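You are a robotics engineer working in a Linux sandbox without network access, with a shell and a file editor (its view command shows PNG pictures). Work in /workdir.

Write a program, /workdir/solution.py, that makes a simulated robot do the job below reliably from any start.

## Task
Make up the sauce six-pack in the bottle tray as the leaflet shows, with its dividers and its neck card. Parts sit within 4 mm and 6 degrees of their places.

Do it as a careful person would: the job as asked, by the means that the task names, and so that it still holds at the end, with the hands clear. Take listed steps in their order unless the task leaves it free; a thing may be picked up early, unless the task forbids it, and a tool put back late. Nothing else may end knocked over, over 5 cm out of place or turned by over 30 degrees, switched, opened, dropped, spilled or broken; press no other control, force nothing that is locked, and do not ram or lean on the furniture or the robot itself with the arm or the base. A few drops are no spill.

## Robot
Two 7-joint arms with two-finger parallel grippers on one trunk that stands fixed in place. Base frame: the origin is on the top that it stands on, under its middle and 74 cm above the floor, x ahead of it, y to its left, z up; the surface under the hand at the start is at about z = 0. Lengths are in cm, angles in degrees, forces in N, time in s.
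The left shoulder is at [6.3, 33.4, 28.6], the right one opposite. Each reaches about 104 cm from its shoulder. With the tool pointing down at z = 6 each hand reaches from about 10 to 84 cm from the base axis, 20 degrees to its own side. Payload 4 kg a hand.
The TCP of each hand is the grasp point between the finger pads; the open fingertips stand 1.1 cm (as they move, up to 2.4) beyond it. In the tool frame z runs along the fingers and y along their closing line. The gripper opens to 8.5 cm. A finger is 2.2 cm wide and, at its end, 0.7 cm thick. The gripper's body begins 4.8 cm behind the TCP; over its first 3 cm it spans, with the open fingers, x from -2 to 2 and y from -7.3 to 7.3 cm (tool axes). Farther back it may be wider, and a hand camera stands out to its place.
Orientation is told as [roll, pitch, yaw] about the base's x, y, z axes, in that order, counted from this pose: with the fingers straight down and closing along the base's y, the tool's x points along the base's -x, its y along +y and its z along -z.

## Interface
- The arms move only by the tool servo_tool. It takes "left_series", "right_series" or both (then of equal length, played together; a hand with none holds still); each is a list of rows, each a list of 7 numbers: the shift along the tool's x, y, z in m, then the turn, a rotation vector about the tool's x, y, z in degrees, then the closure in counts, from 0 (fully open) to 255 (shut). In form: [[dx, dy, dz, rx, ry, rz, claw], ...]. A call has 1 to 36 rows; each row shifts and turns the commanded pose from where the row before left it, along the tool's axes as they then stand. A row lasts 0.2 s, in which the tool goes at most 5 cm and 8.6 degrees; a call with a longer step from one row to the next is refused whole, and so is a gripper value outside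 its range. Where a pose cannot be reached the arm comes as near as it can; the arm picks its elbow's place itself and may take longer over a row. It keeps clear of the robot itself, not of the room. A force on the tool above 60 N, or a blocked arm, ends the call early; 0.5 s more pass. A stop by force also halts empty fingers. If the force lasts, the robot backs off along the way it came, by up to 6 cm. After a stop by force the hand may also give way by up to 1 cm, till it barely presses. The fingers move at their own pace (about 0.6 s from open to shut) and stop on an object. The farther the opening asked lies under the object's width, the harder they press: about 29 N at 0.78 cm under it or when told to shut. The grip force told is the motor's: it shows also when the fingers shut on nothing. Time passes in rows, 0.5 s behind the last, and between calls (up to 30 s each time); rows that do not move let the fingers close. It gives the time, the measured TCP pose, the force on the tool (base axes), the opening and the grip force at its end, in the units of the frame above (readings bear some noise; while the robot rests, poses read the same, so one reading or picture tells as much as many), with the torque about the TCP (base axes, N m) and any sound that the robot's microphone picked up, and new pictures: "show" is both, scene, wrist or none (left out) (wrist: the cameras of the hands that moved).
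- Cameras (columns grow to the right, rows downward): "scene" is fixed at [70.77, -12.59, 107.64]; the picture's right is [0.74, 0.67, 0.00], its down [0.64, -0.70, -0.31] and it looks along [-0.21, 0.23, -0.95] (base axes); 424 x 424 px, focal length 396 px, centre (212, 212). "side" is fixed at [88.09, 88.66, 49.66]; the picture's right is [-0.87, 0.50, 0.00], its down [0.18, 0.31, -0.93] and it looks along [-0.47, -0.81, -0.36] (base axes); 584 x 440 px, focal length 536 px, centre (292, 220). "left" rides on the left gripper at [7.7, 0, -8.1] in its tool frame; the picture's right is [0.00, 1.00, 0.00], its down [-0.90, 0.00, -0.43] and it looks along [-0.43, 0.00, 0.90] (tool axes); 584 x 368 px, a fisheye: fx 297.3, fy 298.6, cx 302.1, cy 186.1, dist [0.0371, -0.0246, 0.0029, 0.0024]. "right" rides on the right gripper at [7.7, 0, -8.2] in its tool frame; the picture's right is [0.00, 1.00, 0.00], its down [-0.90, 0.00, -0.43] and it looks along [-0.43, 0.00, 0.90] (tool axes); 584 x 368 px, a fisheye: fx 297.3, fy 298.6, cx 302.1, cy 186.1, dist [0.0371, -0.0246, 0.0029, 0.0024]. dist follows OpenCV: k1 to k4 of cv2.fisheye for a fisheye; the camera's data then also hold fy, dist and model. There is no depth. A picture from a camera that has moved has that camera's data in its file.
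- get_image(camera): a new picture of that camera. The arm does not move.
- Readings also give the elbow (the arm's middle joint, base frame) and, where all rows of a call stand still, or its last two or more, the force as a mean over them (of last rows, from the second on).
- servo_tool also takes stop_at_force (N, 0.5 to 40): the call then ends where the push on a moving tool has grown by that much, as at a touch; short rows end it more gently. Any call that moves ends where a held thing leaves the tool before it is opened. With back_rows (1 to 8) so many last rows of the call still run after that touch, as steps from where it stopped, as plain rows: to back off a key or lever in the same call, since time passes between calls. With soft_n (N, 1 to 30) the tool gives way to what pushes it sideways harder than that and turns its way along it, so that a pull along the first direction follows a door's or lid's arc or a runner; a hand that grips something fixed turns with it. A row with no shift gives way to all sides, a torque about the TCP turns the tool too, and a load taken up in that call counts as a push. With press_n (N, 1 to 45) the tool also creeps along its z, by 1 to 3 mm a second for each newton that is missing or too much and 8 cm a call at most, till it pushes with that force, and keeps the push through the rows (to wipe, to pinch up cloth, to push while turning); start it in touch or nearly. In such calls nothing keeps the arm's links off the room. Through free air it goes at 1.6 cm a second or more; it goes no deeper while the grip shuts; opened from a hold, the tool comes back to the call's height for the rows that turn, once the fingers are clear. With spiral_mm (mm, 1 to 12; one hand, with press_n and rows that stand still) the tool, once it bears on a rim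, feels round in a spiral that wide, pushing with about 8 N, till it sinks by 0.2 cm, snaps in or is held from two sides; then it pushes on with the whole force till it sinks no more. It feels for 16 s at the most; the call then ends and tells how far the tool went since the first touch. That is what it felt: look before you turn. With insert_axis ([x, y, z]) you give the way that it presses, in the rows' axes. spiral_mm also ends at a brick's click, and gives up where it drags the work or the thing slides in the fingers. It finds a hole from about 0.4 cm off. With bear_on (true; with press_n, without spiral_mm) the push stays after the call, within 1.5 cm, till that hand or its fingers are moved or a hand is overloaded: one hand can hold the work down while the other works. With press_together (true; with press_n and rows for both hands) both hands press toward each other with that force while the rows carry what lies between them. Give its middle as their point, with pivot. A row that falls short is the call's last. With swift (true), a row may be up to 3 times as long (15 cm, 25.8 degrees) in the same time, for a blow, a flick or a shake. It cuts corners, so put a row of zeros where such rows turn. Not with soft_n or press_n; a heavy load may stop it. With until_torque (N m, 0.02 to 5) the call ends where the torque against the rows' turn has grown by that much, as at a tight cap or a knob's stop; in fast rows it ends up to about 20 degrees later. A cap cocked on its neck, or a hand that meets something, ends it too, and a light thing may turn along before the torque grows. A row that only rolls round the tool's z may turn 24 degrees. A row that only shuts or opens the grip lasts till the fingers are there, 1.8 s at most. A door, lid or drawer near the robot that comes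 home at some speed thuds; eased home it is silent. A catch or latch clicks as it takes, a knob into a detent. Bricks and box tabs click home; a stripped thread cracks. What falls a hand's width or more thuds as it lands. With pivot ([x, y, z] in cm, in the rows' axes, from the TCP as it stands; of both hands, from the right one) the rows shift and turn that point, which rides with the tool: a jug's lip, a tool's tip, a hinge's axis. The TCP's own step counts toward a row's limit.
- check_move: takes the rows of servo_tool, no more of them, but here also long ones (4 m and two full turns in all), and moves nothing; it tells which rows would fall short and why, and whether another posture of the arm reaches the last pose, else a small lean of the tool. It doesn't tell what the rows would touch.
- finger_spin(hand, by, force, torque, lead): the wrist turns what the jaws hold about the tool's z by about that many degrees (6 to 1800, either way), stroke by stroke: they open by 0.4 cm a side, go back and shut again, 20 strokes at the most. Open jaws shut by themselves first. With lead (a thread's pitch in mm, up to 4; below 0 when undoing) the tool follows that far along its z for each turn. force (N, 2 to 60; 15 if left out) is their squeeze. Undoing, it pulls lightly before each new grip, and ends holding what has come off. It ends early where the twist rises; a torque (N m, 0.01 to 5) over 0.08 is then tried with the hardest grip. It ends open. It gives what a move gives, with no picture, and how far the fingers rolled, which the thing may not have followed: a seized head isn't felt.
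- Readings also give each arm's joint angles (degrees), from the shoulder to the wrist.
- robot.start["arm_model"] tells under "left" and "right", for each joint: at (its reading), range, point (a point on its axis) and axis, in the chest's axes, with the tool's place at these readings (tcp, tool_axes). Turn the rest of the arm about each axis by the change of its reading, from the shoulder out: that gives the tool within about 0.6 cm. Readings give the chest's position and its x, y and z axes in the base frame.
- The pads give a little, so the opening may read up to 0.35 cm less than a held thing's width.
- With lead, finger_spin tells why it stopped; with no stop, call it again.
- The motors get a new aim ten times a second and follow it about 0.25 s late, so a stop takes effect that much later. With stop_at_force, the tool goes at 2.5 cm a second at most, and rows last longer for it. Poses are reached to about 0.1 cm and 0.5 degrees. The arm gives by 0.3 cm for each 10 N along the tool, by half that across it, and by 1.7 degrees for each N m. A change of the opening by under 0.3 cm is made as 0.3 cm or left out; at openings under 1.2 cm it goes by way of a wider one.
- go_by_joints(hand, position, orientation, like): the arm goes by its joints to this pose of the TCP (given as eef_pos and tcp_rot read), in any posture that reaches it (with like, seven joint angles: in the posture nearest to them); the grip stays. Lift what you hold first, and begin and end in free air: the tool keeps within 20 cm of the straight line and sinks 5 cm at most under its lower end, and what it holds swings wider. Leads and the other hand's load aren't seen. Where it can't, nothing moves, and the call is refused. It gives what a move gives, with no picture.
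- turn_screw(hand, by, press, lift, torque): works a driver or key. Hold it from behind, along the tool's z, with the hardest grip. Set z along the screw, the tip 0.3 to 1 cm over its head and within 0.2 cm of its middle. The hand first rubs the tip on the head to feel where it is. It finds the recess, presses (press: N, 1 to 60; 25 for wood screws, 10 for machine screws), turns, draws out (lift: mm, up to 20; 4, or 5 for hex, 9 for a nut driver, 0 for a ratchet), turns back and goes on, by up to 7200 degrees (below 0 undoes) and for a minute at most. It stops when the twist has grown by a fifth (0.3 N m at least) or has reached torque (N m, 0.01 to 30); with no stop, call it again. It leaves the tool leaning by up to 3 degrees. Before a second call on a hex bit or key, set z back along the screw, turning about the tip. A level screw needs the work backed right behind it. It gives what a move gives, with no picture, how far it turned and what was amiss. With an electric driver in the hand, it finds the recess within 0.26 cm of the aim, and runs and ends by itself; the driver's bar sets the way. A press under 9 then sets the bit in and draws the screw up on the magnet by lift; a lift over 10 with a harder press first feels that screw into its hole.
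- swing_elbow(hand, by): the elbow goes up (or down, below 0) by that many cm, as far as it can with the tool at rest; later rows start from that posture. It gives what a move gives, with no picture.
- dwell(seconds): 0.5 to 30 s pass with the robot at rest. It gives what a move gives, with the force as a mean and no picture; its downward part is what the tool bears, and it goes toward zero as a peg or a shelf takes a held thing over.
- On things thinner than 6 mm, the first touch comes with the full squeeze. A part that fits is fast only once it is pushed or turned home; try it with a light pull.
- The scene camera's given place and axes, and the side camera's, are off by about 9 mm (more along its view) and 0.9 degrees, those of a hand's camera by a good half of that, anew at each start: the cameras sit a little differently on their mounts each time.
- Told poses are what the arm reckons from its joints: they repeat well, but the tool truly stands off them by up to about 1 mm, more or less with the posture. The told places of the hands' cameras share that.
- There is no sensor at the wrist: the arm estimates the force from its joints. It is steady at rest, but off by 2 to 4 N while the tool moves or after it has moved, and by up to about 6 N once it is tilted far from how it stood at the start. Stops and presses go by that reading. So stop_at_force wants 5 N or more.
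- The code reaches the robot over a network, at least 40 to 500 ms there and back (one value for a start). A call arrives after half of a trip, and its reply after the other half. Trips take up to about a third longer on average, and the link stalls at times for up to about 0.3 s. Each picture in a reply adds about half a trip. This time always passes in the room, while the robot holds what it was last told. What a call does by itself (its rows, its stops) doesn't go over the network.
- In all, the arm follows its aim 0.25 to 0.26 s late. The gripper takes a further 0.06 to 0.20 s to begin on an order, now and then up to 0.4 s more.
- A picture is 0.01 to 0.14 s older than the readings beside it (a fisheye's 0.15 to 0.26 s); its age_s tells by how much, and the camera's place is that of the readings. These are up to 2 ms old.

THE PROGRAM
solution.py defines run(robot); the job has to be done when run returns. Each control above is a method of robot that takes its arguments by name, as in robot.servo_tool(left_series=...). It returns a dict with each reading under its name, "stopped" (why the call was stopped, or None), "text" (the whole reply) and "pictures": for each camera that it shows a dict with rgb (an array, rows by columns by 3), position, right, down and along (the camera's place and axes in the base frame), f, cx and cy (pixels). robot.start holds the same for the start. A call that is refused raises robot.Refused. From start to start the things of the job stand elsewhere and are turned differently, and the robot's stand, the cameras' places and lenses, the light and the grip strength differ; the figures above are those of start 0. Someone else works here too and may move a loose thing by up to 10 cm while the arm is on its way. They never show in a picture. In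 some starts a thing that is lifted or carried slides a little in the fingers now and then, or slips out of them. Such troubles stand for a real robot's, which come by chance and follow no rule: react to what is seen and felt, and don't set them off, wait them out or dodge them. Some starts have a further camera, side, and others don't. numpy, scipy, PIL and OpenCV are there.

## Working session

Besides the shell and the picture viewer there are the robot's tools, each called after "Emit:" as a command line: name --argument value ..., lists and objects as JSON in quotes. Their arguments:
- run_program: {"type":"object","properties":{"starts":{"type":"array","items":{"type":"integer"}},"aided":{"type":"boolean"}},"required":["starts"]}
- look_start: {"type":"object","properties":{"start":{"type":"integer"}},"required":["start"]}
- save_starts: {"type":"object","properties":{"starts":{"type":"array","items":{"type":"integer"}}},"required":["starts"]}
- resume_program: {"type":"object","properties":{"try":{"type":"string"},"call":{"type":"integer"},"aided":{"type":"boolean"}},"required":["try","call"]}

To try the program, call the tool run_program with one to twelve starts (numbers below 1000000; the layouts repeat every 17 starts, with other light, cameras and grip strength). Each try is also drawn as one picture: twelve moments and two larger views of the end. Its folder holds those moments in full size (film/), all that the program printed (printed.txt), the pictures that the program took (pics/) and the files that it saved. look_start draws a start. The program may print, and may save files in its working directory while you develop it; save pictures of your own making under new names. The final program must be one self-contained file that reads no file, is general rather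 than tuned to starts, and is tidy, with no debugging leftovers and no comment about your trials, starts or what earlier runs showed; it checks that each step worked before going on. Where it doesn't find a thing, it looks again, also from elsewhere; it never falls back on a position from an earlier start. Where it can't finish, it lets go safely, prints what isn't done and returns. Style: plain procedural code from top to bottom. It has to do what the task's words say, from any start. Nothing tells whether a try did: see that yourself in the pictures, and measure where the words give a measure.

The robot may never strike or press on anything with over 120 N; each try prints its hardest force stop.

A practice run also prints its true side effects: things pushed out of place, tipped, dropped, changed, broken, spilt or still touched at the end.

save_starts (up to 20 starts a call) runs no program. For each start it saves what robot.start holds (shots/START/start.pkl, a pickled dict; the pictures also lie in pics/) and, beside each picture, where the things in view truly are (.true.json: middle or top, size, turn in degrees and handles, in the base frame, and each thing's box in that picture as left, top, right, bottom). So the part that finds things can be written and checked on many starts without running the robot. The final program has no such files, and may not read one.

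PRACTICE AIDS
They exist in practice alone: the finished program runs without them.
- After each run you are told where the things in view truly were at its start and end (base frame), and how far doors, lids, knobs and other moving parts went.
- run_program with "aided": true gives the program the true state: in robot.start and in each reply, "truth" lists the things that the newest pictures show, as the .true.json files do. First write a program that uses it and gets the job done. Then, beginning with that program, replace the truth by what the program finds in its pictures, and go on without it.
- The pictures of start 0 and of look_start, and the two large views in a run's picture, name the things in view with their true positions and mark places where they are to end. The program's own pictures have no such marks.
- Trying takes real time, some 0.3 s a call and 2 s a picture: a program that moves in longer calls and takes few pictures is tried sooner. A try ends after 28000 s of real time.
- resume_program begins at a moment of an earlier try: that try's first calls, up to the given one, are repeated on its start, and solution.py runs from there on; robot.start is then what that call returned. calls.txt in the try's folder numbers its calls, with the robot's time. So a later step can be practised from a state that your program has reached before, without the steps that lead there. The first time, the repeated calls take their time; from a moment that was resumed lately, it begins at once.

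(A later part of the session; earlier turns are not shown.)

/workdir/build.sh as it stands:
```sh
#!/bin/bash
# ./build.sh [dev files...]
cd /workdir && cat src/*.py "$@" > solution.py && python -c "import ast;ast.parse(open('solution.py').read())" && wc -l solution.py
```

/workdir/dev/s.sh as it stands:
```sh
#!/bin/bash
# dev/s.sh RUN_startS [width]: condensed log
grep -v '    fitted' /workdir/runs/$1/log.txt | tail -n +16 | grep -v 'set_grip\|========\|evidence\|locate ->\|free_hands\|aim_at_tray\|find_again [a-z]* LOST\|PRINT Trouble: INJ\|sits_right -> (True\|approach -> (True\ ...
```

Emit:
run_program --starts '[700,701,702,703,704,705,706,707,708,709,710,711]'

```text
start 700: the program ran to its end; ended at 571 s after 306 calls; force stops 0; side effects: none; picture: runs/029_start700/film.png
truly, at the start (base frame, cm): long divider middle [31.0, -20.0, 3.5], turned 90.0 degrees; short divider middle [39.0, -20.0, 3.5], turned 90.0 degrees; short divider middle [35.0, -20.0, 3.5], turned 90.0 degrees; red sauce bottle middle [44.2, 36.5, 6.5], turned -125.0 degrees; red sauce bottle middle [20.1, 29.4, 6.5], turned 93.0 degrees; green sauce bottle middle [50.7, 46.9, 6.5], turned -146.0 degrees; green sauce bottle middle [50.1, 11.7, 6.5], turned -155.0 degrees; yellow sauce bottle middle [34.9, 45.9, 6.5], turned -117.0 degrees; yellow sauce bottle middle [35.8, 20.9, 6.5], turned 126.0 degrees; neck card middle [49.9, -14.0, 3.2], turned -47.0 degrees; six-pack leaflet middle [17.1, -2.6, 13.3], turned 94.0 degrees; bottle tray middle [40.0, 5.0, 2.6], turned 90.0 degrees
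truly, at the end (base frame, cm): long divider middle [40.0, 5.0, 3.2], turned 90.0 degrees; short divider middle [40.0, 2.3, 3.2], turned 180.0 degrees; short divider middle [39.9, 7.6, 3.2], turned 180.0 degrees; red sauce bottle middle [37.4, 10.4, 6.7], turned -153.0 degrees; red sauce bottle middle [42.6, -0.2, 6.7], turned 64.0 degrees; green sauce bottle middle [42.8, 4.9, 6.7], turned 124.0 degrees; green sauce bottle middle [37.4, 5.0, 6.7], turned -156.0 degrees; yellow sauce bottle middle [42.8, 10.4, 6.7], turned 153.0 degrees; yellow sauce bottle middle [37.4, -0.3, 6.7], turned 137.0 degrees; neck card middle [40.0, 5.0, 12.5], turned -91.0 degrees
Trouble: the right arm did not arrive (stopped (right hand): the held thing left the tool; the commanded pose is now the measured one).
Trouble: the yellow bottle is not in the hand.
The six-pack is made up.
t 571.3 calls 306 cpu 69 MB 255

start 701: the program ran to its end; ended at 464 s after 253 calls; force stops 0; side effects: none; picture: runs/029_start701/film.png
truly, at the start (base frame, cm): long divider middle [14.8, -7.8, 3.5], turned 45.0 degrees; short divider middle [20.5, -13.4, 3.5], turned 45.0 degrees; short divider middle [17.7, -10.6, 3.5], turned 45.0 degrees; red sauce bottle middle [51.5, 8.6, 6.5], turned 81.0 degrees; red sauce bottle middle [57.2, 34.9, 6.5], turned 108.0 degrees; green sauce bottle middle [58.3, 13.4, 6.5], turned -37.0 degrees; green sauce bottle middle [52.7, 45.5, 6.5], turned -90.0 degrees; yellow sauce bottle middle [49.5, -9.9, 6.5], turned -36.0 degrees; yellow sauce bottle middle [76.1, 15.0, 6.5], turned -109.0 degrees; neck card middle [29.4, -20.0, 3.2], turned 145.0 degrees; six-pack leaflet middle [24.0, 24.8, 13.3], turned 45.0 degrees;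 bottle tray middle [38.9, 3.5, 2.6], turned 45.0 degrees
truly, at the end (base frame, cm): long divider middle [38.9, 3.5, 3.2], turned 45.0 degrees; short divider middle [40.9, 5.3, 3.2], turned -45.0 degrees; short divider middle [37.0, 1.6, 3.2], turned -45.0 degrees; red sauce bottle middle [40.8, 9.1, 6.7], turned 95.0 degrees; red sauce bottle middle [37.0, -2.0, 6.7], turned 91.0 degrees; green sauce bottle middle [37.1, 5.4, 6.7], turned -50.0 degrees; green sauce bottle middle [40.8, 1.7, 6.7], turned -137.0 degrees; yellow sauce bottle middle [33.3, 1.6, 6.7], turned -47.0 degrees; yellow sauce bottle middle [44.6, 5.4, 6.7], turned 170.0 degrees; neck card middle [38.9, 3.6, 12.5], turned -135.0 degrees
The six-pack is made up.
t 463.8 calls 253 cpu 37 MB 255

start 702: the program ran to its end; ended at 484 s after 262 calls; force stops 0; side effects: none; picture: runs/029_start702/film.png
truly, at the start (base frame, cm): long divider middle [29.0, 50.0, 3.5], turned -90.0 degrees; short divider middle [21.0, 50.0, 3.5], turned -90.0 degrees; short divider middle [25.0, 50.0, 3.5], turned -90.0 degrees; red sauce bottle middle [41.0, -4.1, 6.5], turned -131.0 degrees; red sauce bottle middle [25.2, -16.4, 6.5], turned -119.0 degrees; green sauce bottle middle [10.7, 11.4, 6.5], turned 173.0 degrees; green sauce bottle middle [7.9, 21.9, 6.5], turned -137.0 degrees; yellow sauce bottle middle [25.2, -8.0, 6.5], turned -39.0 degrees; yellow sauce bottle middle [27.7, 3.9, 6.5], turned -168.0 degrees; neck card middle [6.0, 46.9, 3.2], turned -13.0 degrees; six-pack leaflet middle [47.2, 37.0, 13.3], turned -76.0 degrees; bottle tray middle [20.0, 25.0, 2.6], turned -90.0 degrees
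truly, at the end (base frame, cm): short divider middle [19.8, 27.7, 3.2], turned -180.0 degrees; short divider middle [19.9, 22.5, 3.2], turned -180.0 degrees; red sauce bottle middle [17.4, 30.4, 6.7], turned -127.0 degrees; red sauce bottle middle [22.7, 19.7, 6.7], turned -88.0 degrees; green sauce bottle middle [17.3, 25.1, 6.7], turned 172.0 degrees; green sauce bottle middle [22.7, 25.0, 6.7], turned -108.0 degrees; yellow sauce bottle middle [22.7, 30.4, 6.7], turned 20.0 degrees; yellow sauce bottle middle [17.5, 19.8, 6.7], turned -156.0 degrees; neck card middle [20.1, 25.1, 12.5], turned 90.0 degrees
The six-pack is made up.
t 483.9 calls 262 cpu 41 MB 254

start 703: the program ran to its end; ended at 523 s after 292 calls; force stops 0; side effects: none; picture: runs/029_start703/film.png
truly, at the start (base frame, cm): long divider middle [55.9, 43.1, 3.5], turned -135.0 degrees; short divider middle [50.2, 48.8, 3.5], turned -135.0 degrees; short divider middle [53.0, 46.0, 3.5], turned -135.0 degrees; red sauce bottle middle [23.3, -1.5, 6.5], turned -144.0 degrees; red sauce bottle middle [1.5, 17.0, 6.5], turned 5.0 degrees; green sauce bottle middle [9.9, 8.7, 6.5], turned -35.0 degrees; green sauce bottle middle [22.2, 17.3, 6.5], turned 41.0 degrees; yellow sauce bottle middle [36.9, 20.5, 6.5], turned 95.0 degrees; yellow sauce bottle middle [15.2, 1.1, 6.5], turned 6.0 degrees; neck card middle [27.9, 50.3, 3.2], turned -178.0 degrees; six-pack leaflet middle [50.0, 8.5, 13.3], turned -131.0 degrees; bottle tray middle [31.8, 31.8, 2.6], turned -135.0 degrees
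truly, at the end (base frame, cm): long divider middle [31.7, 31.9, 3.2], turned -135.0 degrees; short divider middle [29.8, 30.1, 3.2], turned 135.0 degrees; short divider middle [33.6, 33.8, 3.2], turned 135.0 degrees; red sauce bottle middle [33.7, 37.6, 6.7], turned -36.0 degrees; red sauce bottle middle [30.0, 26.2, 6.7], turned 26.0 degrees; green sauce bottle middle [29.9, 33.8, 6.7], turned 96.0 degrees; green sauce bottle middle [33.6, 30.0, 6.7], turned 56.0 degrees; yellow sauce bottle middle [26.1, 30.0, 6.7], turned 117.0 degrees; yellow sauce bottle middle [37.4, 33.7, 6.7], turned 53.0 degrees; neck card middle [31.8, 31.9, 12.5], turned 45.0 degrees
Trouble: the neck card is not in the hand.
The six-pack is made up.
t 523.2 calls 292 cpu 47 MB 255

start 704: the program ran to its end; ended at 519 s after 283 calls; force stops 0; side effects: none; picture: runs/029_start704/film.png
truly, at the start (base frame, cm): long divider middle [29.0, 50.0, 3.5], turned -90.0 degrees; short divider middle [21.0, 50.0, 3.5], turned -90.0 degrees; short divider middle [25.0, 50.0, 3.5], turned -90.0 degrees; red sauce bottle middle [5.7, 11.7, 6.5], turned 135.0 degrees; red sauce bottle middle [31.7, 21.6, 6.5], turned 45.0 degrees; green sauce bottle middle [15.4, -18.1, 6.5], turned -172.0 degrees; green sauce bottle middle [6.4, 23.7, 6.5], turned 54.0 degrees; yellow sauce bottle middle [32.7, 6.2, 6.5], turned 60.0 degrees; yellow sauce bottle middle [23.1, 5.8, 6.5], turned -71.0 degrees; neck card middle [5.9, 54.8, 3.2], turned 84.0 degrees; six-pack leaflet middle [47.7, 34.9, 13.3], turned -90.0 degrees; bottle tray middle [20.0, 25.0, 2.6], turned -90.0 degrees
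truly, at the end (base frame, cm): long divider middle [19.8, 25.2, 3.2], turned 90.0 degrees; short divider middle [19.7, 27.8, 3.2], turned -180.0 degrees; short divider middle [19.8, 22.5, 3.2], turned -180.0 degrees; red sauce bottle middle [22.7, 19.7, 6.7], turned 106.0 degrees; red sauce bottle middle [17.3, 30.4, 6.7], turned 47.0 degrees; green sauce bottle middle [17.3, 25.1, 6.7], turned 157.0 degrees; green sauce bottle middle [22.6, 25.2, 6.7], turned 109.0 degrees; yellow sauce bottle middle [17.2, 19.8, 6.7], turned 89.0 degrees; yellow sauce bottle middle [22.6, 30.4, 6.7], turned -115.0 degrees; neck card middle [19.9, 25.2, 12.5], turned -90.0 degrees
The six-pack is made up.
t 518.6 calls 283 cpu 35 MB 255

start 705: the program ran to its end; ended at 483 s after 281 calls; force stops 0; side effects: none; picture: runs/029_start705/film.png
truly, at the start (base frame, cm): long divider middle [31.0, -40.0, 3.5], turned 90.0 degrees; short divider middle [39.0, -40.0, 3.5], turned 90.0 degrees; short divider middle [35.0, -40.0, 3.5], turned 90.0 degrees; red sauce bottle middle [56.3, -18.7, 6.5], turned 3.0 degrees; red sauce bottle middle [45.5, 13.7, 6.5], turned 108.0 degrees; green sauce bottle middle [26.6, 24.0, 6.5], turned 4.0 degrees; green sauce bottle middle [36.4, 9.6, 6.5], turned -162.0 degrees; yellow sauce bottle middle [50.9, -3.3, 6.5], turned -47.0 degrees; yellow sauce bottle middle [48.4, 30.6, 6.5], turned -54.0 degrees; neck card middle [49.2, -47.6, 3.2], turned -107.0 degrees; bottle tray middle [40.0, -15.0, 2.6], turned 90.0 degrees; six-pack leaflet middle [20.1, -3.8, 13.3], turned 91.0 degrees
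truly, at the end (base frame, cm): long divider middle [40.0, -15.0, 3.2], turned 90.0 degrees; short divider middle [40.0, -12.4, 3.2], turned 180.0 degrees; short divider middle [40.0, -17.6, 3.2], turned 180.0 degrees; red sauce bottle middle [37.4, -9.7, 6.7], turned 35.0 degrees; red sauce bottle middle [42.8, -20.3, 6.7], turned 79.0 degrees; green sauce bottle middle [42.7, -15.0, 6.7], turned -53.0 degrees; green sauce bottle middle [37.3, -15.0, 6.7], turned 170.0 degrees; yellow sauce bottle middle [37.4, -20.3, 6.7], turned -74.0 degrees; yellow sauce bottle middle [42.7, -9.6, 6.7], turned -142.0 degrees; neck card middle [40.0, -15.0, 12.5], turned -90.0 degrees
Trouble: the neck card is not in the hand.
The six-pack is made up.
t 483.1 calls 281 cpu 40 MB 255

start 706: the program ran to its end; ended at 500 s after 255 calls; force stops 0; side effects: none; picture: runs/029_start706/film.png
truly, at the start (base frame, cm): long divider middle [55.9, 43.1, 3.5], turned -135.0 degrees; short divider middle [50.2, 48.8, 3.5], turned -135.0 degrees; short divider middle [53.0, 46.0, 3.5], turned -135.0 degrees; red sauce bottle middle [3.9, 21.4, 6.5], turned -69.0 degrees; red sauce bottle middle [43.3, 29.2, 6.5], turned -117.0 degrees; green sauce bottle middle [27.5, 18.2, 6.5], turned 56.0 degrees; green sauce bottle middle [17.4, 18.9, 6.5], turned -143.0 degrees; yellow sauce bottle middle [13.4, 0.2, 6.5], turned 88.0 degrees; yellow sauce bottle middle [3.7, 9.3, 6.5], turned 40.0 degrees; neck card middle [22.8, 44.5, 3.2], turned -118.0 degrees; six-pack leaflet middle [49.0, 7.8, 13.3], turned -136.0 degrees; bottle tray middle [31.8, 31.8, 2.6], turned -135.0 degrees
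truly, at the end (base frame, cm): long divider middle [31.8, 31.9, 3.2], turned -135.0 degrees; short divider middle [29.9, 30.1, 3.2], turned 135.0 degrees; short divider middle [33.6, 33.8, 3.2], turned 135.0 degrees; red sauce bottle middle [29.9, 26.2, 6.7], turned -90.0 degrees; red sauce bottle middle [33.8, 37.5, 6.7], turned -96.0 degrees; green sauce bottle middle [30.1, 33.7, 6.7], turned 69.0 degrees; green sauce bottle middle [33.6, 30.0, 6.7], turned -133.0 degrees; yellow sauce bottle middle [26.2, 30.0, 6.7], turned -169.0 degrees; yellow sauce bottle middle [37.6, 33.8, 6.7], turned 117.0 degrees; neck card middle [31.8, 31.9, 12.5], turned -135.0 degrees
The six-pack is made up.
t 500.3 calls 255 cpu 36 MB 257

start 707: the program ran to its end; ended at 525 s after 246 calls; force stops 0; side effects: none; picture: runs/029_start707/film.png
truly, at the start (base frame, cm): long divider middle [29.0, 50.0, 3.5], turned -90.0 degrees; short divider middle [21.0, 50.0, 3.5], turned -90.0 degrees; short divider middle [25.0, 50.0, 3.5], turned -90.0 degrees; red sauce bottle middle [4.7, 14.9, 6.5], turned 84.0 degrees; red sauce bottle middle [24.3, -9.4, 6.5], turned 41.0 degrees; green sauce bottle middle [8.7, 3.1, 6.5], turned 164.0 degrees; green sauce bottle middle [26.3, 7.2, 6.5], turned 10.0 degrees; yellow sauce bottle middle [33.1, 31.3, 6.5], turned -19.0 degrees; yellow sauce bottle middle [45.0, 0.8, 6.5], turned -14.0 degrees; neck card middle [7.8, 47.2, 3.2], turned 175.0 degrees; six-pack leaflet middle [49.4, 35.9, 13.3], turned -87.0 degrees; bottle tray middle [20.0, 25.0, 2.6], turned -90.0 degrees
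truly, at the end (base frame, cm): long divider middle [20.0, 24.8, 3.2], turned 90.0 degrees; short divider middle [20.0, 27.5, 3.2], turned -180.0 degrees; short divider middle [20.0, 22.2, 3.2], turned 180.0 degrees; red sauce bottle middle [17.3, 30.3, 6.7], turned 57.0 degrees; red sauce bottle middle [22.6, 19.8, 6.7], turned 39.0 degrees; green sauce bottle middle [22.7, 25.0, 6.7], turned 131.0 degrees; green sauce bottle middle [17.2, 24.9, 6.7], turned 65.0 degrees; yellow sauce bottle middle [22.6, 30.3, 6.7], turned 14.0 degrees; yellow sauce bottle middle [17.3, 19.8, 6.7], turned -11.0 degrees; neck card middle [20.0, 25.0, 12.5], turned 90.0 degrees
The six-pack is made up.
t 525.0 calls 246 cpu 35 MB 253

start 708: the program ran to its end; ended at 456 s after 242 calls; force stops 0; side effects: none; picture: runs/029_start708/film.png
truly, at the start (base frame, cm): long divider middle [14.9, 13.4, 3.5], turned 45.0 degrees; short divider middle [20.5, 7.8, 3.5], turned 45.0 degrees; short divider middle [17.7, 10.6, 3.5], turned 45.0 degrees; red sauce bottle middle [51.7, 30.9, 6.5], turned 114.0 degrees; red sauce bottle middle [55.8, 42.4, 6.5], turned -168.0 degrees; green sauce bottle middle [63.6, 57.8, 6.5], turned 117.0 degrees; green sauce bottle middle [44.0, 15.4, 6.5], turned -177.0 degrees; yellow sauce bottle middle [39.3, 44.3, 6.5], turned 11.0 degrees; yellow sauce bottle middle [69.6, 31.2, 6.5], turned 105.0 degrees; neck card middle [37.3, 2.5, 3.2], turned 143.0 degrees; six-pack leaflet middle [26.3, 53.3, 13.3], turned 44.0 degrees; bottle tray middle [38.9, 24.7, 2.6], turned 45.0 degrees
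truly, at the end (base frame, cm): long divider middle [38.9, 24.7, 3.2], turned 45.0 degrees; short divider middle [40.8, 26.6, 3.2], turned -45.0 degrees; short divider middle [37.1, 22.8, 3.2], turned -45.0 degrees; red sauce bottle middle [40.7, 30.4, 6.7], turned 131.0 degrees; red sauce bottle middle [37.1, 19.2, 6.7], turned 175.0 degrees; green sauce bottle middle [40.8, 22.8, 6.7], turned 135.0 degrees; green sauce bottle middle [37.1, 26.5, 6.7], turned -165.0 degrees; yellow sauce bottle middle [33.4, 22.9, 6.7], turned -63.0 degrees; yellow sauce bottle middle [44.6, 26.6, 6.7], turned 62.0 degrees; neck card middle [39.0, 24.7, 12.5], turned -135.0 degrees
The six-pack is made up.
t 455.4 calls 242 cpu 34 MB 255

start 709: the program ran to its end; ended at 734 s after 378 calls; force stops 0; side effects: none; picture: runs/029_start709/film.png
truly, at the start (base frame, cm): long divider middle [29.0, 50.0, 3.5], turned -90.0 degrees; short divider middle [21.0, 50.0, 3.5], turned -90.0 degrees; short divider middle [25.0, 50.0, 3.5], turned -90.0 degrees; red sauce bottle middle [21.9, -15.3, 6.5], turned -149.0 degrees; red sauce bottle middle [12.8, 4.2, 6.5], turned 54.0 degrees; green sauce bottle middle [41.8, -14.2, 6.5], turned -142.0 degrees; green sauce bottle middle [7.5, 13.3, 6.5], turned 108.0 degrees; yellow sauce bottle middle [2.6, -20.7, 6.5], turned -178.0 degrees; yellow sauce bottle middle [28.5, -6.2, 6.5], turned 97.0 degrees; neck card middle [9.0, 62.4, 3.2], turned 61.0 degrees; six-pack leaflet middle [51.5, 24.5, 13.3], turned -106.0 degrees; bottle tray middle [20.0, 25.0, 2.6], turned -90.0 degrees
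truly, at the end (base frame, cm): long divider middle [20.1, 25.0, 3.2], turned -90.0 degrees; short divider middle [20.0, 22.4, 3.2], turned 0.0 degrees; short divider middle [20.1, 27.6, 3.2], turned -180.0 degrees; red sauce bottle middle [22.7, 19.8, 6.7], turned -159.0 degrees; red sauce bottle middle [17.4, 30.3, 6.7], turned 29.0 degrees; green sauce bottle middle [22.7, 25.1, 6.7], turned 52.0 degrees; green sauce bottle middle [17.3, 25.0, 6.7], turned 117.0 degrees; yellow sauce bottle middle [22.8, 30.4, 6.7], turned 34.0 degrees; yellow sauce bottle middle [17.3, 19.6, 6.7], turned 102.0 degrees; neck card middle [20.1, 25.1, 12.6], turned -90.0 degrees
Trouble: the left arm did not arrive (stopped (left hand): the held thing left the tool; the commanded pose is now the measured one).
Trouble: the right arm did not arrive (stopped (right hand): the held thing left the tool; the commanded pose is now the measured one).
The six-pack is made up.
t 734.4 calls 378 cpu 76 MB 256

start 710: the program ran to its end; ended at 560 s after 279 calls; force stops 0; side effects: sauce yellow0 on the floor; picture: runs/029_start710/film.png
truly, at the start (base frame, cm): long divider middle [7.8, -14.9, 3.5], turned 45.0 degrees; short divider middle [13.4, -20.5, 3.5], turned 45.0 degrees; short divider middle [10.6, -17.7, 3.5], turned 45.0 degrees; red sauce bottle middle [44.6, 9.4, 6.5], turned -114.0 degrees; red sauce bottle middle [60.6, 8.0, 6.5], turned 27.0 degrees; green sauce bottle middle [53.7, 2.2, 6.5], turned -159.0 degrees; green sauce bottle middle [40.4, -16.3, 6.5], turned -85.0 degrees; yellow sauce bottle middle [51.1, -11.1, 6.5], turned 1.0 degrees; yellow sauce bottle middle [61.9, 21.4, 6.5], turned -145.0 degrees; neck card middle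 [27.0, -32.5, 3.2], turned -130.0 degrees; six-pack leaflet middle [19.5, 19.5, 13.3], turned 45.0 degrees; bottle tray middle [31.8, -3.5, 2.6], turned 45.0 degrees
truly, at the end (base frame, cm): long divider middle [31.7, -3.6, 3.2], turned 45.0 degrees; short divider middle [29.8, -5.4, 3.2], turned -45.0 degrees; short divider middle [33.6, -1.8, 3.2], turned 135.0 degrees; red sauce bottle middle [33.7, 2.0, 6.7], turned -134.0 degrees; red sauce bottle middle [30.0, -9.2, 6.7], turned 12.0 degrees; green sauce bottle middle [29.9, -1.8, 6.7], turned 157.0 degrees; green sauce bottle middle [33.7, -5.5, 6.7], turned -100.0 degrees; yellow sauce bottle middle [58.0, -34.1, -67.5], turned -17.0 degrees; yellow sauce bottle middle [61.9, 21.4, 6.5], turned -145.0 degrees; neck card middle [27.0, -32.5, 3.2], turned -130.0 degrees
Trouble: the yellow bottle is not in the hand.
Trouble: the yellow bottle is not to be found.
Trouble: the yellow bottle is not to be found.
Trouble: the yellow bottle is not to be found.
Not in place: yellow bottle, yellow bottle, neck card.
t 559.9 calls 279 cpu 52 MB 286

start 711: the program ran to its end; ended at 858 s after 434 calls; force stops 0; side effects: none; picture: runs/029_start711/film.png
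truly, at the start (base frame, cm): long divider middle [11.0, 0.0, 3.5], turned 90.0 degrees; short divider middle [19.0, 0.0, 3.5], turned 90.0 degrees; short divider middle [15.0, 0.0, 3.5], turned 90.0 degrees; red sauce bottle middle [18.6, 41.1, 6.5], turned -23.0 degrees; red sauce bottle middle [9.8, 20.6, 6.5], turned -121.0 degrees; green sauce bottle middle [-5.2, 56.7, 6.5], turned 102.0 degrees; green sauce bottle middle [34.7, 27.3, 6.5], turned -62.0 degrees; yellow sauce bottle middle [5.0, 53.8, 6.5], turned 81.0 degrees; yellow sauce bottle middle [16.0, 67.7, 6.5], turned -120.0 degrees; neck card middle [30.4, 2.8, 3.2], turned -14.0 degrees; bottle tray middle [20.0, 25.0, 2.6], turned 90.0 degrees
truly, at the end (base frame, cm): long divider middle [20.0, 25.0, 3.2], turned 90.0 degrees; short divider middle [20.0, 22.4, 3.2], turned -180.0 degrees; short divider middle [20.0, 27.7, 3.2], turned 0.0 degrees; red sauce bottle middle [22.7, 19.8, 6.7], turned -19.0 degrees; red sauce bottle middle [17.4, 30.3, 6.7], turned -114.0 degrees; green sauce bottle middle [22.6, 24.9, 6.7], turned -25.0 degrees; green sauce bottle middle [17.3, 25.1, 6.7], turned -32.0 degrees; yellow sauce bottle middle [22.6, 30.2, 6.7], turned 81.0 degrees; yellow sauce bottle middle [17.2, 19.7, 6.7], turned 142.0 degrees; neck card middle [19.9, 25.0, 12.5], turned -90.0 degrees
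Trouble: the short divider is not in the hand.
Trouble: the green bottle does not go down into its place.
The six-pack is made up.
t 858.4 calls 434 cpu 61 MB 254
```

```bash
cd /workdir; dev/s.sh 029_start710 190 | tail -32; echo; grep -n "" runs/029_start710/calls.txt | sed -n '215,236p' | cut -c1-200
```

```text
[c38] plan_step -> left cost 2.5 grip 0.3,2.6 lean 0 to [31.71 -3.57 0.3 ] lean 0
[c54] take -> 0.29 (0.0s)
[c59] lower -> (True, array([-0. , 0.04, 0.02, 0. , 0.1 , -0.15]), [0.0, -0.3, 1.7]) (0.0s)
[c63] plan_step -> left cost 3.0 grip 0.3,2.6 lean 0 to [29.84 -5.44 0.3 ] lean 0
[c75] take -> 0.29 (0.0s)
[c79] lower -> (True, array([ 0. , -0.02, 0.04, -0.1 , 0. , -0.2 ]), [0.6, 0.6, -0.5]) (0.0s)
[c83] plan_step -> left cost 2.6 grip 0.3,2.6 lean 0 to [33.59 -1.69 0.3 ] lean 0
[c95] take -> 0.29 (0.0s)
[c100] lower -> (True, array([ 0.08, 0.02, 0.05, 0.1 , -0.1 , -0.04]), [0.2, -0.3, 1.2]) (0.0s)
[c104] plan_step -> left cost 0.5 grip 2.6,5.0 lean 0 to [29.84 -1.69 0.3 ] lean 0
[c113] take -> 2.57 (0.0s)
[c117] lower -> (True, array([-0.04, -0.02, 0.06, -0.1 , 0. , -0.15]), [-0.8, -0.5, -0.9]) (0.0s)
[c120] plan_step -> left cost 0.6 grip 2.6,5.0 lean 0 to [33.59 -5.44 0.3 ] lean 0
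[c129] take -> 2.57 (0.0s)
[c133] lower -> (True, array([-0.02, -0.04, 0.02, 0.3 , -0.1 , -0.03]), [-0.7, -1.1, -1.2]) (0.0s)
[c136] plan_step -> left cost 0.3 grip 2.6,5.0 lean 0 to [33.59 2.05 0.3 ] lean 0
[c145] take -> 2.57 (0.0s)
[c149] lower -> (True, array([-0.02, -0.02, 0.04, 0.1 , -0.2 , -0.09]), [0.4, -0.7, -0.7]) (0.0s)
[c152] plan_step -> left cost 0.5 grip 2.6,5.0 lean 0 to [29.84 -9.19 0.3 ] lean 0
[c161] take -> 2.52 (0.0s)
[c166] lower -> (True, array([ 0.03, 0.01, 0.01, -0. , -0.1 , -0.22]), [0.5, 0.7, -0.2]) (0.0s)
[c169] plan_step -> left cost 1.2 grip 2.6,5.0 lean 0 to [26.09 -5.44 0.3 ] lean 0
[c178] stopped servo_tool stopped in row 4 (left hand): the held thing left the tool
[c178] PRINT Trouble: the yellow bottle is not in the hand.
[c213] PRINT Trouble: the yellow bottle is not to be found.
[c245] PRINT Trouble: the yellow bottle is not to be found.
[c277] PRINT Trouble: the yellow bottle is not to be found.
[c279] PRINT Not in place: yellow bottle, yellow bottle, neck card.

215:215 393.2 s servo_tool
216:216 397.4 s go_by_joints
217:217 401.5 s go_by_joints
218:218 401.8 s get_image
219:219 406.0 s go_by_joints
220:220 406.4 s get_image
221:221 419.8 s go_by_joints
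222:222 420.1 s get_image
223:223 424.6 s go_by_joints
224:224 425.0 s get_image
225:225 425.1 s get_image
226:226 425.2 s get_image
227:227 432.1 s go_by_joints
228:228 435.9 s go_by_joints
229:229 440.0 s go_by_joints
230:230 440.4 s get_image
231:231 443.3 s go_by_joints
232:232 443.7 s get_image
233:233 445.8 s go_by_joints
234:234 449.6 s go_by_joints
235:235 453.2 s go_by_joints
236:236 453.5 s get_image
```

```bash
cd /workdir && dev/s.sh 029_start711 170 | grep -v "lower -> (True\|take -> " | head -70; for s in 703 705; do dev/s.sh 029_start$s 170 | tail -14; done
```

```text
[c39] plan_step -> left cost 5.2 grip 0.3,2.6 lean 20 to [20.04 25.02 0.3 ] lean 0
[c59] plan_step -> right cost 4.3 grip 0.3,2.6 lean 0 to [20.04 22.37 0.3 ] lean 0
[c78] stopped servo_tool stopped in row 3 (right hand): the force on the tool changed by as much as was asked
[c82] plan_step -> right cost 3.6 grip 0.3,2.6 lean 0 to [20.04 27.67 0.3 ] lean 0
[c94] stopped servo_tool stopped in row 4 (right hand): the held thing left the tool
[c94] PRINT Trouble: the short divider is not in the hand.
[c110] find_again -> short at [15.02 0.37 3.5 ] lean 0 (8.1s)
[c110] plan_step -> right cost 3.4 grip 0.3,2.6 lean 0 to [20.04 27.67 0.3 ] lean 0
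[c131] plan_step -> right cost 1.2 grip 2.6,5.0 lean 10 to [17.39 25.02 0.3 ] lean 0
[c148] plan_step -> left cost 3.2 grip 2.6,5.0 lean 10 to [22.69 25.02 0.3 ] lean 0
[c165] stopped servo_tool stopped in row 1 (left hand): the force on the tool changed by as much as was asked
[c168] stopped servo_tool stopped in row 1 (left hand): the force on the tool changed by as much as was asked
[c171] stopped servo_tool stopped in row 1 (left hand): the force on the tool changed by as much as was asked
[c174] stopped servo_tool stopped in row 1 (left hand): the force on the tool changed by as much as was asked
[c177] stopped servo_tool stopped in row 1 (left hand): the force on the tool changed by as much as was asked
[c180] stopped servo_tool stopped in row 1 (left hand): the force on the tool changed by as much as was asked
[c183] stopped servo_tool stopped in row 1 (left hand): the force on the tool changed by as much as was asked
[c184] lower -> (False, array([-0.63, 0.06, -6.27, 0.05, -0.3 , -0.29]), [0.5, -3.1, -2.3]) (0.0s)
[c185] PRINT Trouble: the green bottle does not go down into its place.
[c186] put_aside 
[c203] find_again -> green at [24.44 53.85 6.45] lean 0 (5.3s)
[c203] plan_step -> left cost 1.7 grip 2.6,5.0 lean 10 to [22.69 25.02 0.3 ] lean 0
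[c219] plan_step -> right cost 3.7 grip 2.6,5.0 lean 20 to [17.39 30.32 0.3 ] lean 0
[c246] plan_step -> right cost 3.1 grip 2.6,5.0 lean 20 to [22.68 19.72 0.3 ] lean 0
[c264] plan_step -> left cost 3.9 grip 2.6,5.0 lean 10 to [17.38 19.72 0.3 ] lean 0
[c285] plan_step -> left cost 3.0 grip 2.6,5.0 lean 20 to [22.69 30.32 0.3 ] lean 0
[c307] stray_bottle -> ('yellow', array([17.38, 19.72]), array([0.25, 0.21]), 0.33, 'true', '') (0.6s)
[c331] stray_bottle -> ('green', array([17.39, 25.02]), array([-0.24, 0.06]), 0.25, 'true', '') (0.7s)
[c350] stray_bottle -> ('green', array([22.69, 25.02]), array([0.06, 0.21]), 0.22, 'true', '') (0.6s)
[c369] stray_bottle -> ('green', array([17.39, 25.02]), array([-0.04, -0.17]), 0.18, 'true', '') (0.6s)
[c388] stray_bottle -> ('yellow', array([22.69, 30.32]), array([-0.08, -0.17]), 0.19, 'true', '') (0.6s)
[c396] approach -> (False, 'yellow LOST at [22.69 30.32 6.75] lean 0') (0.5s)
[c408] find_again -> yellow at [22.59 30.11 6.75] lean 0 (4.5s)
[c408] plan_step -> right cost 2.0 grip 0.3,3.0 lean 0 to [20.04 25.02 9.3 ] lean 0
[c429] pack_is_whole -> True (0.5s)
[c434] PRINT The six-pack is made up.
[c206] take -> 2.56 (0.0s)
[c212] lower -> (True, array([-0.05, 0.02, -0.01, 0.18, 0.1 , 0.14]), [-1.5, 0.3, -1.0]) (0.0s)
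[c221] stray_bottle -> ('green', array([29.88, 33.75]), array([0.05, 0.14]), 0.15, 'true', '') (0.6s)
[c230] take -> 2.56 (0.0s)
[c240] stray_bottle -> ('red', array([33.63, 37.5 ]), array([0.07, 0.09]), 0.11, 'true', '') (0.6s)
[c240] plan_step -> left cost 3.0 grip 0.3,3.0 lean 0 to [31.75 31.88 9.3 ] lean 0
[c253] stopped servo_tool stopped in row 4 (left hand): the held thing left the tool
[c253] PRINT Trouble: the neck card is not in the hand.
[c268] find_again -> card at [27.85 50.46 3.2 ] lean 0 (2.9s)
[c268] plan_step -> left cost 2.1 grip 0.3,3.0 lean 0 to [31.75 31.88 9.3 ] lean 0
[c277] take -> 0.29 (0.0s)
[c282] lower -> (True, array([ 0.05, -0.01, -0.09, 0.15, 0.17, 0.01]), [1.7, 0.2, 2.1]) (0.0s)
[c289] pack_is_whole -> True (0.5s)
[c292] PRINT The six-pack is made up.
[c186] plan_step -> left cost 2.4 grip 2.6,5.0 lean 0 to [42.61 -9.69 0.3 ] lean 0
[c198] take -> 2.56 (0.0s)
[c202] lower -> (True, array([ 0.01, -0.01, 0.01, 0.2 , 0.1 , -0.05]), [-0.3, 1.3, -1.7]) (0.0s)
[c211] stray_bottle -> ('yellow', array([42.61, -9.69]), array([-0.25, 0.02]), 0.25, 'true', '') (0.6s)
[c220] take -> 2.56 (0.0s)
[c230] stray_bottle -> ('red', array([ 42.62, -20.29]), array([ 0.07, -0.07]), 0.1, 'true', '') (0.6s)
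[c230] plan_step -> right cost 2.7 grip 0.3,3.0 lean 0 to [ 39.97 -14.99 9.3 ] lean 0
[c241] PRINT Trouble: the neck card is not in the hand.
[c256] find_again -> card at [ 44.61 -52.71 3.2 ] lean 0 (2.8s)
[c256] plan_step -> right cost 1.7 grip 0.3,3.0 lean 0 to [ 39.97 -14.99 9.3 ] lean 0
[c265] take -> 0.29 (0.0s)
[c270] lower -> (True, array([ 0.01, -0.06, -0.08, 0.26, 0.19, 0.09]), [0.2, -1.0, 0.8]) (0.0s)
[c277] pack_is_whole -> True (0.5s)
[c281] PRINT The six-pack is made up.
```

View /workdir/runs/029_start710/film.png

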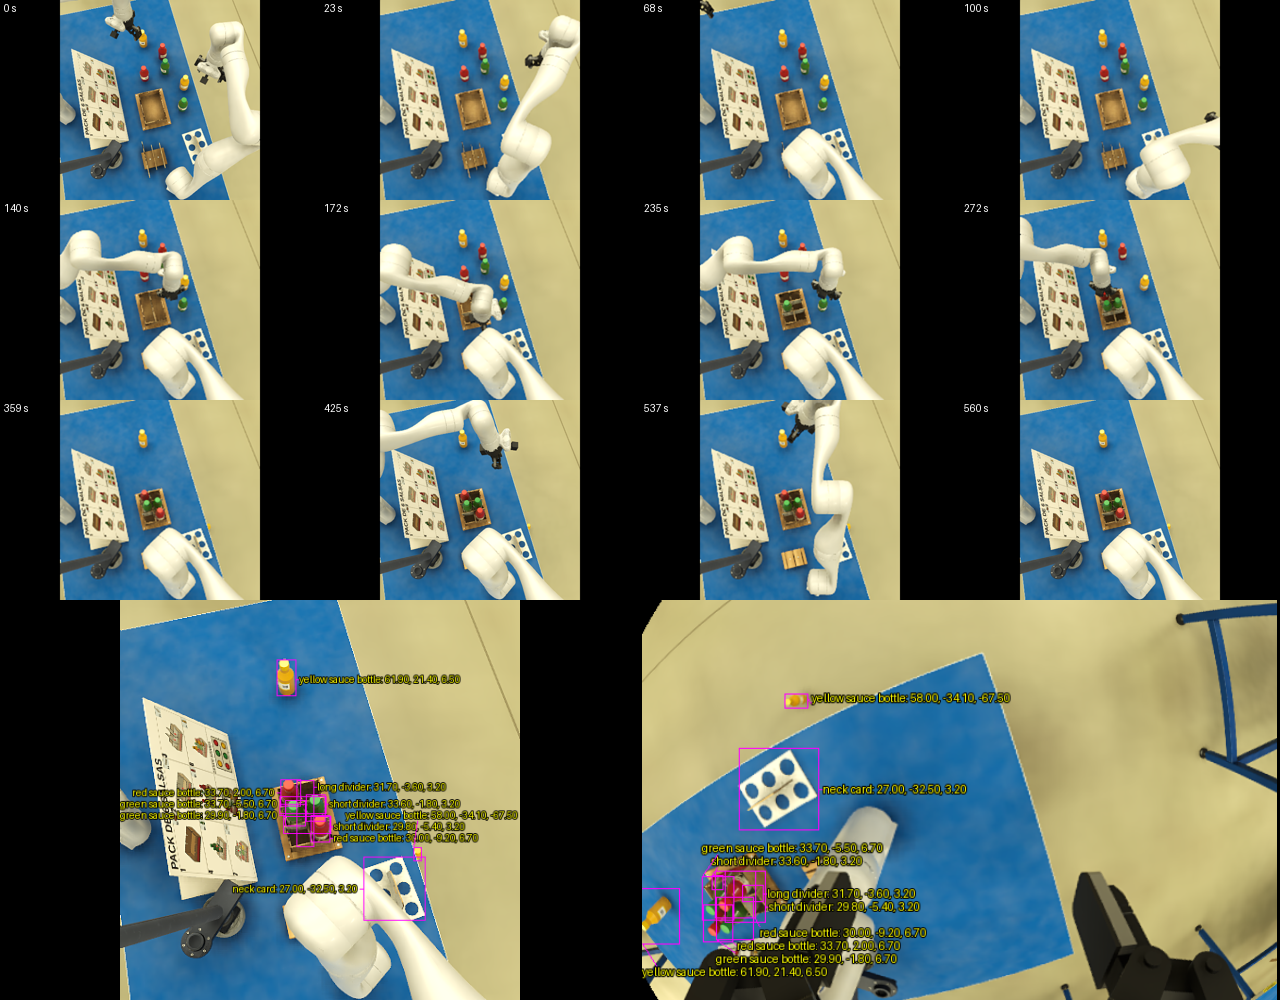

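```bash
cd /workdir && for s in 702 704 707 709 711; do echo == $s; grep -h "survey ->" runs/029_start$s/log.txt | cut -c1-100; grep -h "aim_at_tray ->\|lower ->\|plan_step ->\|stopped" runs/029_start$s/log.txt | head -12 | cut -c1-150; done
```

```text
== 702
[  99.7 c40] survey -> ('tray at [20.08 25.05  2.6 ] yaw 90.0 lean 0', {'scene': array([-0.08,  0.19
[  99.7 c40] plan_step -> left cost 5.6 grip 0.3,2.6 lean 30 to [20.08 25.05  0.3 ] lean 0 | long at [29.   50.25  3.5 ] yaw 90.1 lean 0 (0.3s)
[ 128.0 c54] aim_at_tray -> [ 0.07  0.03 -0.04  0.08  0.    0.13] (0.1s)
[ 132.9 c56] lower -> (True, array([-0.01,  0.  ,  0.04,  0.02, -0.  ,  0.21]), [-2.1, 0.1, 3.5]) (0.0s)
[ 136.9 c60] plan_step -> left cost 5.0 grip 0.3,2.6 lean 20 to [20.08 22.4   0.3 ] lean 0 | short at [24.99 50.27  3.5 ] yaw 89.9 lean 0 (0.4s)
[ 158.2 c74] aim_at_tray -> [-0.02 -0.02  0.01  0.02 -0.    0.04] (0.2s)
[ 163.1 c76] lower -> (True, array([-0.05, -0.02,  0.01, -0.05, -0.  , -0.14]), [-1.8, 0.1, 4.6]) (0.0s)
[ 166.8 c80] plan_step -> left cost 4.3 grip 0.3,2.6 lean 20 to [20.08 27.7   0.3 ] lean 0 | short at [20.97 50.27  3.5 ] yaw 89.9 lean 0 (0.2s)
[ 186.6 c94] aim_at_tray -> [-0.03 -0.05  0.01 -0.02 -0.   -0.05] (0.2s)
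[ 191.5 c96] lower -> (True, array([-0.02,  0.03,  0.03, -0.18, -0.1 ,  0.05]), [-0.2, -1.1, 3.1]) (0.0s)
[ 195.1 c100] plan_step -> left cost 2.3 grip 2.6,5.0 lean 20 to [17.43 25.05  0.3 ] lean 0 | green at [10.76 11.48  6.45] yaw -2.8 lean 0 (1.0s)
[ 212.7 c112] aim_at_tray -> [ 0.02 -0.01 -0.01  0.01  0.    0.02] (0.2s)
[ 217.5 c114] lower -> (True, array([-0.02,  0.01,  0.02,  0.03, -0.  , -0.21]), [-0.3, -1.1, 1.6]) (0.0s)
== 704
[ 100.3 c39] survey -> ('tray at [19.94 25.09  2.6 ] yaw 90.0 lean 0', {'scene': array([ 0.1 ,  0.17
[ 100.3 c39] plan_step -> left cost 5.6 grip 0.3,2.6 lean 30 to [19.94 25.09  0.3 ] lean 0 | long at [28.79 50.31  3.5 ] yaw 90.0 lean 0 (0.3s)
[ 130.3 c54] aim_at_tray -> [ 0.   -0.01 -0.    0.07  0.    0.11] (0.2s)
[ 135.3 c56] lower -> (True, array([ 0.01, -0.  ,  0.03,  0.05, -0.1 ,  0.08]), [0.3, -1.2, -0.7]) (0.0s)
[ 139.4 c60] plan_step -> left cost 5.9 grip 0.3,2.6 lean 10 to [19.94 22.44  0.3 ] lean 0 | short at [24.71 50.32  3.5 ] yaw 89.9 lean 0 (0.3s)
[ 165.2 c74] aim_at_tray -> [ 0.01  0.08  0.    0.01 -0.   -0.03] (0.2s)
[ 170.2 c76] lower -> (True, array([-0.01,  0.  , -0.  ,  0.19,  0.1 ,  0.06]), [-0.2, -0.5, 0.5]) (0.0s)
[ 174.1 c80] plan_step -> left cost 4.5 grip 0.3,2.6 lean 20 to [19.94 27.74  0.3 ] lean 0 | short at [20.71 50.32  3.5 ] yaw 90.0 lean 0 (0.3s)
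[ 199.7 c95] aim_at_tray -> [-0.03 -0.07  0.01 -0.   -0.   -0.  ] (0.2s)
[ 204.7 c97] lower -> (True, array([-0.02, -0.02,  0.01, -0.03, -0.3 , -0.07]), [-0.1, -1.1, 0.5]) (0.0s)
[ 208.7 c101] plan_step -> left cost 2.6 grip 2.6,5.0 lean 20 to [17.29 25.09  0.3 ] lean 0 | green at [ 15.43 -17.94   6.45] yaw -0.5 lean 0 (1.7s)
[ 230.7 c113] aim_at_tray -> [-0.05 -0.    0.02 -0.02  0.   -0.05] (0.1s)
[ 235.7 c115] lower -> (True, array([-0.  ,  0.03,  0.04,  0.16, -0.  , -0.12]), [-1.3, -2.0, -0.2]) (0.0s)
== 707
[ 110.8 c40] survey -> ('tray at [19.96 24.94  2.6 ] yaw 90.0 lean 0', {'scene': array([ 0.19,  0.01
[ 110.8 c40] plan_step -> left cost 5.6 grip 0.3,2.6 lean 30 to [19.96 24.94  0.3 ] lean 0 | long at [28.75 50.15  3.5 ] yaw 90.1 lean 0 (0.5s)
[ 145.0 c55] aim_at_tray -> [ 0.07  0.03 -0.04  0.03  0.    0.06] (0.1s)
[ 150.7 c57] lower -> (True, array([-0.04,  0.01,  0.06,  0.  ,  0.  ,  0.01]), [1.1, 0.8, 1.4]) (0.0s)
[ 155.2 c61] plan_step -> left cost 5.0 grip 0.3,2.6 lean 20 to [19.96 22.29  0.3 ] lean 0 | short at [24.7  50.16  3.5 ] yaw 90.0 lean 0 (0.4s)
[ 182.0 c76] aim_at_tray -> [ 0.    0.1  -0.   -0.02  0.   -0.05] (0.2s)
[ 187.8 c78] lower -> (True, array([ 0.03,  0.01,  0.04,  0.11, -0.1 , -0.25]), [0.7, -0.9, 1.0]) (0.0s)
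[ 192.1 c82] plan_step -> left cost 5.0 grip 0.3,2.6 lean 20 to [19.96 27.59  0.3 ] lean 0 | short at [20.67 50.14  3.5 ] yaw 90.0 lean 0 (0.3s)
[ 224.8 c97] aim_at_tray -> [-0.04 -0.06 -0.01 -0.01  0.    0.03] (0.2s)
[ 230.5 c99] lower -> (True, array([ 0.04, -0.04,  0.04,  0.15,  0.1 , -0.15]), [0.6, -1.2, 1.1]) (0.0s)
[ 234.9 c103] plan_step -> left cost 2.4 grip 2.6,5.0 lean 20 to [17.31 24.94  0.3 ] lean 0 | green at [26.2   7.15  6.45] yaw 1.0 lean 0 (1.0s)
[ 258.0 c114] aim_at_tray -> [ 0.07  0.09 -0.03  0.03  0.    0.07] (0.1s)
[ 263.8 c116] lower -> (True, array([-0.01, -0.01,  0.03, -0.1 ,  0.2 ,  0.  ]), [2.1, -0.3, -0.8]) (0.0s)
== 709
[ 102.2 c40] survey -> ('tray at [20.04 24.99  2.6 ] yaw 90.1 lean 0', {'scene': array([ 0.21,  0.03
[ 102.2 c40] plan_step -> left cost 5.6 grip 0.3,2.6 lean 30 to [20.04 24.99  0.3 ] lean 0 | long at [28.96 50.1   3.5 ] yaw 90.1 lean 0 (0.3s)
[ 126.5 c53]   stopped go_by_joints stopped (left hand): the held thing left the tool; the commanded pose is now the measured one
[ 130.6 c53] PRINT Trouble: the left arm did not arrive (stopped (left hand): the held thing left the tool; the commanded pose is now the measured one
[ 150.8 c68] plan_step -> left cost 13.5 grip 5.8,7.2 lean 90 to [ 60. -15.  13.] lean 45 | long at [18.49 25.9   3.66] yaw 123.2 lean 75 ONWARD right
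[ 221.2 c94] aim_at_tray -> [0.08 0.01 0.   0.   0.   0.07] (0.1s)
[ 226.1 c96] lower -> (True, array([-0.03,  0.  ,  0.01,  0.  , -0.2 ,  0.13]), [0.8, 0.1, 1.4]) (0.0s)
[ 229.7 c100] plan_step -> right cost 5.2 grip 0.3,2.6 lean 20 to [20.05 22.34  0.3 ] lean 0 | short at [21.01 50.01  3.5 ] yaw 90.0 lean 0 (0.4s)
[ 251.2 c113] aim_at_tray -> [ 0.01  0.09  0.   -0.    0.    0.  ] (0.1s)
[ 256.2 c115] lower -> (True, array([-0.03,  0.03, -0.01,  0.  ,  0.2 , -0.01]), [-1.3, 0.4, 1.6]) (0.0s)
[ 261.3 c119] plan_step -> left cost 5.2 grip 0.3,2.6 lean 20 to [20.04 27.64  0.3 ] lean 0 | short at [25.09 49.98  3.5 ] yaw 90.8 lean 0 (0.2s)
[ 292.9 c137] aim_at_tray -> [-0.06  0.06  0.02 -0.02 -0.   -0.04] (0.2s)
[ 297.9 c139] lower -> (True, array([-0.04, -0.01,  0.02,  0.15, -0.1 ,  0.13]), [1.8, -0.9, 3.5]) (0.0s)
== 711
[ 105.8 c39] survey -> ('tray at [20.04 25.02  2.6 ] yaw 90.0 lean 0', {'scene': array([-0.09,  0.1 
[ 105.8 c39] plan_step -> left cost 5.2 grip 0.3,2.6 lean 20 to [20.04 25.02  0.3 ] lean 0 | long at [11.05  0.08  3.5 ] yaw 89.8 lean 0 (0.1s)
[ 133.2 c53] aim_at_tray -> [-0.05 -0.04  0.02  0.03  0.    0.08] (0.1s)
[ 138.7 c55] lower -> (True, array([ 0.04,  0.01, -0.16, -0.17, -0.5 ,  0.08]), [1.8, -2.4, 2.3]) (0.0s)
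[ 143.1 c59] plan_step -> right cost 4.3 grip 0.3,2.6 lean 0 to [20.04 22.37  0.3 ] lean 0 | short at [19.01  0.03  3.5 ] yaw 89.9 lean 0 (0.5s)
[ 182.3 c76] aim_at_tray -> [-0.    0.01  0.    0.    0.    0.03] (0.2s)
[ 184.1 c78]   stopped servo_tool stopped in row 3 (right hand): the force on the tool changed by as much as was asked; the commanded pose now lies on
[ 188.0 c78] lower -> (True, array([-0.03, -0.01, -0.65,  0.1 ,  0.1 , -0.17]), [0.3, -1.0, 2.0]) (0.0s)
[ 192.7 c82] plan_step -> right cost 3.6 grip 0.3,2.6 lean 0 to [20.04 27.67  0.3 ] lean 0 | short at [15.01  0.04  3.5 ] yaw 90.0 lean 0 (0.2s)
[ 212.2 c94]   stopped servo_tool stopped in row 4 (right hand): the held thing left the tool; the commanded pose is now the measured one
[ 247.5 c110] plan_step -> right cost 3.4 grip 0.3,2.6 lean 0 to [20.04 27.67  0.3 ] lean 0 | short at [15.02  0.37  3.5 ] yaw 89.8 lean 0 (0.2s)
[ 283.0 c125] aim_at_tray -> [-0.07 -0.01  0.   -0.    0.   -0.07] (0.2s)
[ 288.5 c127] lower -> (True, array([ 0.12, -0.04, -0.44,  0.2 , -0.8 , -0.27]), [-0.4, -1.5, 6.8]) (0.0s)
```

```bash
cd /workdir && for s in 700 701 702 703 704 705 706 707 708 709 710 711; do echo == $s; grep -h "approach -> (True, '\(long\|short\)" runs/029_start$s/log.txt | cut -c14-110; done
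```

```text
== 700
approach -> (True, 'long at [ 30.98 -20.01   3.5 ] yaw 90.0 lean 0') (1.0s)
approach -> (True, 'short at [ 39.03 -20.02   3.5 ] yaw 89.8 lean 0') (0.9s)
approach -> (True, 'short at [ 35.04 -20.04   3.5 ] yaw 89.6 lean 0') (0.8s)
== 701
approach -> (True, 'long at [14.84 -7.84  3.5 ] yaw 45.1 lean 0') (1.0s)
approach -> (True, 'short at [ 17.67 -10.71   3.5 ] yaw 45.2 lean 0') (0.8s)
approach -> (True, 'short at [ 20.74 -13.58   3.5 ] yaw 43.4 lean 0') (0.8s)
== 702
approach -> (True, 'long at [29.16 50.24  3.5 ] yaw 89.7 lean 0') (1.2s)
approach -> (True, 'short at [25.17 50.14  3.5 ] yaw 89.5 lean 0') (0.9s)
approach -> (True, 'short at [21.12 50.18  3.5 ] yaw 89.8 lean 0') (0.9s)
== 703
approach -> (True, 'long at [55.82 43.29  3.5 ] yaw 45.0 lean 0') (1.0s)
approach -> (True, 'short at [50.19 48.88  3.5 ] yaw 45.0 lean 0') (0.8s)
approach -> (True, 'short at [53.09 46.05  3.5 ] yaw 44.2 lean 0') (0.8s)
== 704
approach -> (True, 'long at [29.11 50.22  3.5 ] yaw 89.0 lean 0') (1.2s)
approach -> (True, 'short at [24.97 50.11  3.5 ] yaw 89.9 lean 0') (0.8s)
approach -> (True, 'short at [20.99 50.15  3.5 ] yaw 89.9 lean 0') (1.0s)
== 705
approach -> (True, 'long at [ 31.03 -39.97   3.5 ] yaw 90.0 lean 0') (1.0s)
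approach -> (True, 'short at [ 35.06 -39.95   3.5 ] yaw 90.1 lean 0') (0.9s)
approach -> (True, 'short at [ 39.05 -39.96   3.5 ] yaw 90.1 lean 0') (0.9s)
== 706
approach -> (True, 'long at [55.91 43.22  3.5 ] yaw 45.0 lean 0') (1.0s)
approach -> (True, 'short at [50.24 48.82  3.5 ] yaw 45.0 lean 0') (0.8s)
approach -> (True, 'short at [53.23 45.92  3.5 ] yaw 43.3 lean 0') (0.9s)
== 707
approach -> (True, 'long at [29.04 49.97  3.5 ] yaw 90.0 lean 0') (1.2s)
approach -> (True, 'short at [25.03 49.93  3.5 ] yaw 89.6 lean 0') (1.0s)
approach -> (True, 'short at [21.03 49.9   3.5 ] yaw 89.9 lean 0') (1.0s)
== 708
approach -> (True, 'long at [14.89 13.41  3.5 ] yaw 44.9 lean 0') (1.1s)
approach -> (True, 'short at [17.72 10.61  3.5 ] yaw 45.0 lean 0') (0.8s)
approach -> (True, 'short at [20.56  7.75  3.5 ] yaw 44.7 lean 0') (0.9s)
== 709
approach -> (True, 'long at [28.98 50.01  3.5 ] yaw 90.2 lean 0') (1.1s)
approach -> (True, 'long at [18.49 25.9   3.66] yaw 123.2 lean 75') (0.5s)
 approach -> (True, 'short at [21.08 50.02  3.5 ] yaw 90.2 lean 0') (0.6s)
 approach -> (True, 'short at [25.14 49.86  3.5 ] yaw 88.4 lean 0') (2.0s)
== 710
approach -> (True, 'long at [  7.64 -14.91   3.5 ] yaw 45.0 lean 0') (1.0s)
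approach -> (True, 'short at [ 13.55 -20.56   3.5 ] yaw 42.9 lean 0') (0.8s)
approach -> (True, 'short at [ 10.7  -17.74   3.5 ] yaw 42.9 lean 0') (0.8s)
== 711
approach -> (True, 'long at [11.08  0.05  3.5 ] yaw 89.8 lean 0') (1.0s)
approach -> (True, 'short at [19.04  0.    3.5 ] yaw 89.9 lean 0') (0.9s)
approach -> (True, 'short at [15.22  0.12  3.5 ] yaw 88.0 lean 0') (0.8s)
 approach -> (True, 'short at [14.98  0.35  3.5 ] yaw 90.0 lean 0') (0.8s)
```

```bash
cd /workdir && ls runs/029_start704 | head -20; cat runs/029_start704/printed.txt; ls runs/029_start704/film | head -20
```

```text
calls.txt
film
film.png
log.pkl
log.txt
pics
printed.txt
solution.py
states.pkl
The six-pack is made up.
t 518.6 calls 283 cpu 35 MB 255
00_0s.png
01_32s.png
02_69s.png
03_96s.png
04_138s.png
05_170s.png
06_229s.png
07_273s.png
08_336s.png
09_404s.png
10_479s.png
11_519s.png
```

```bash
cd /workdir && ./build.sh dev/hook.py dev/inject.py
```

```text
2243 solution.py
```

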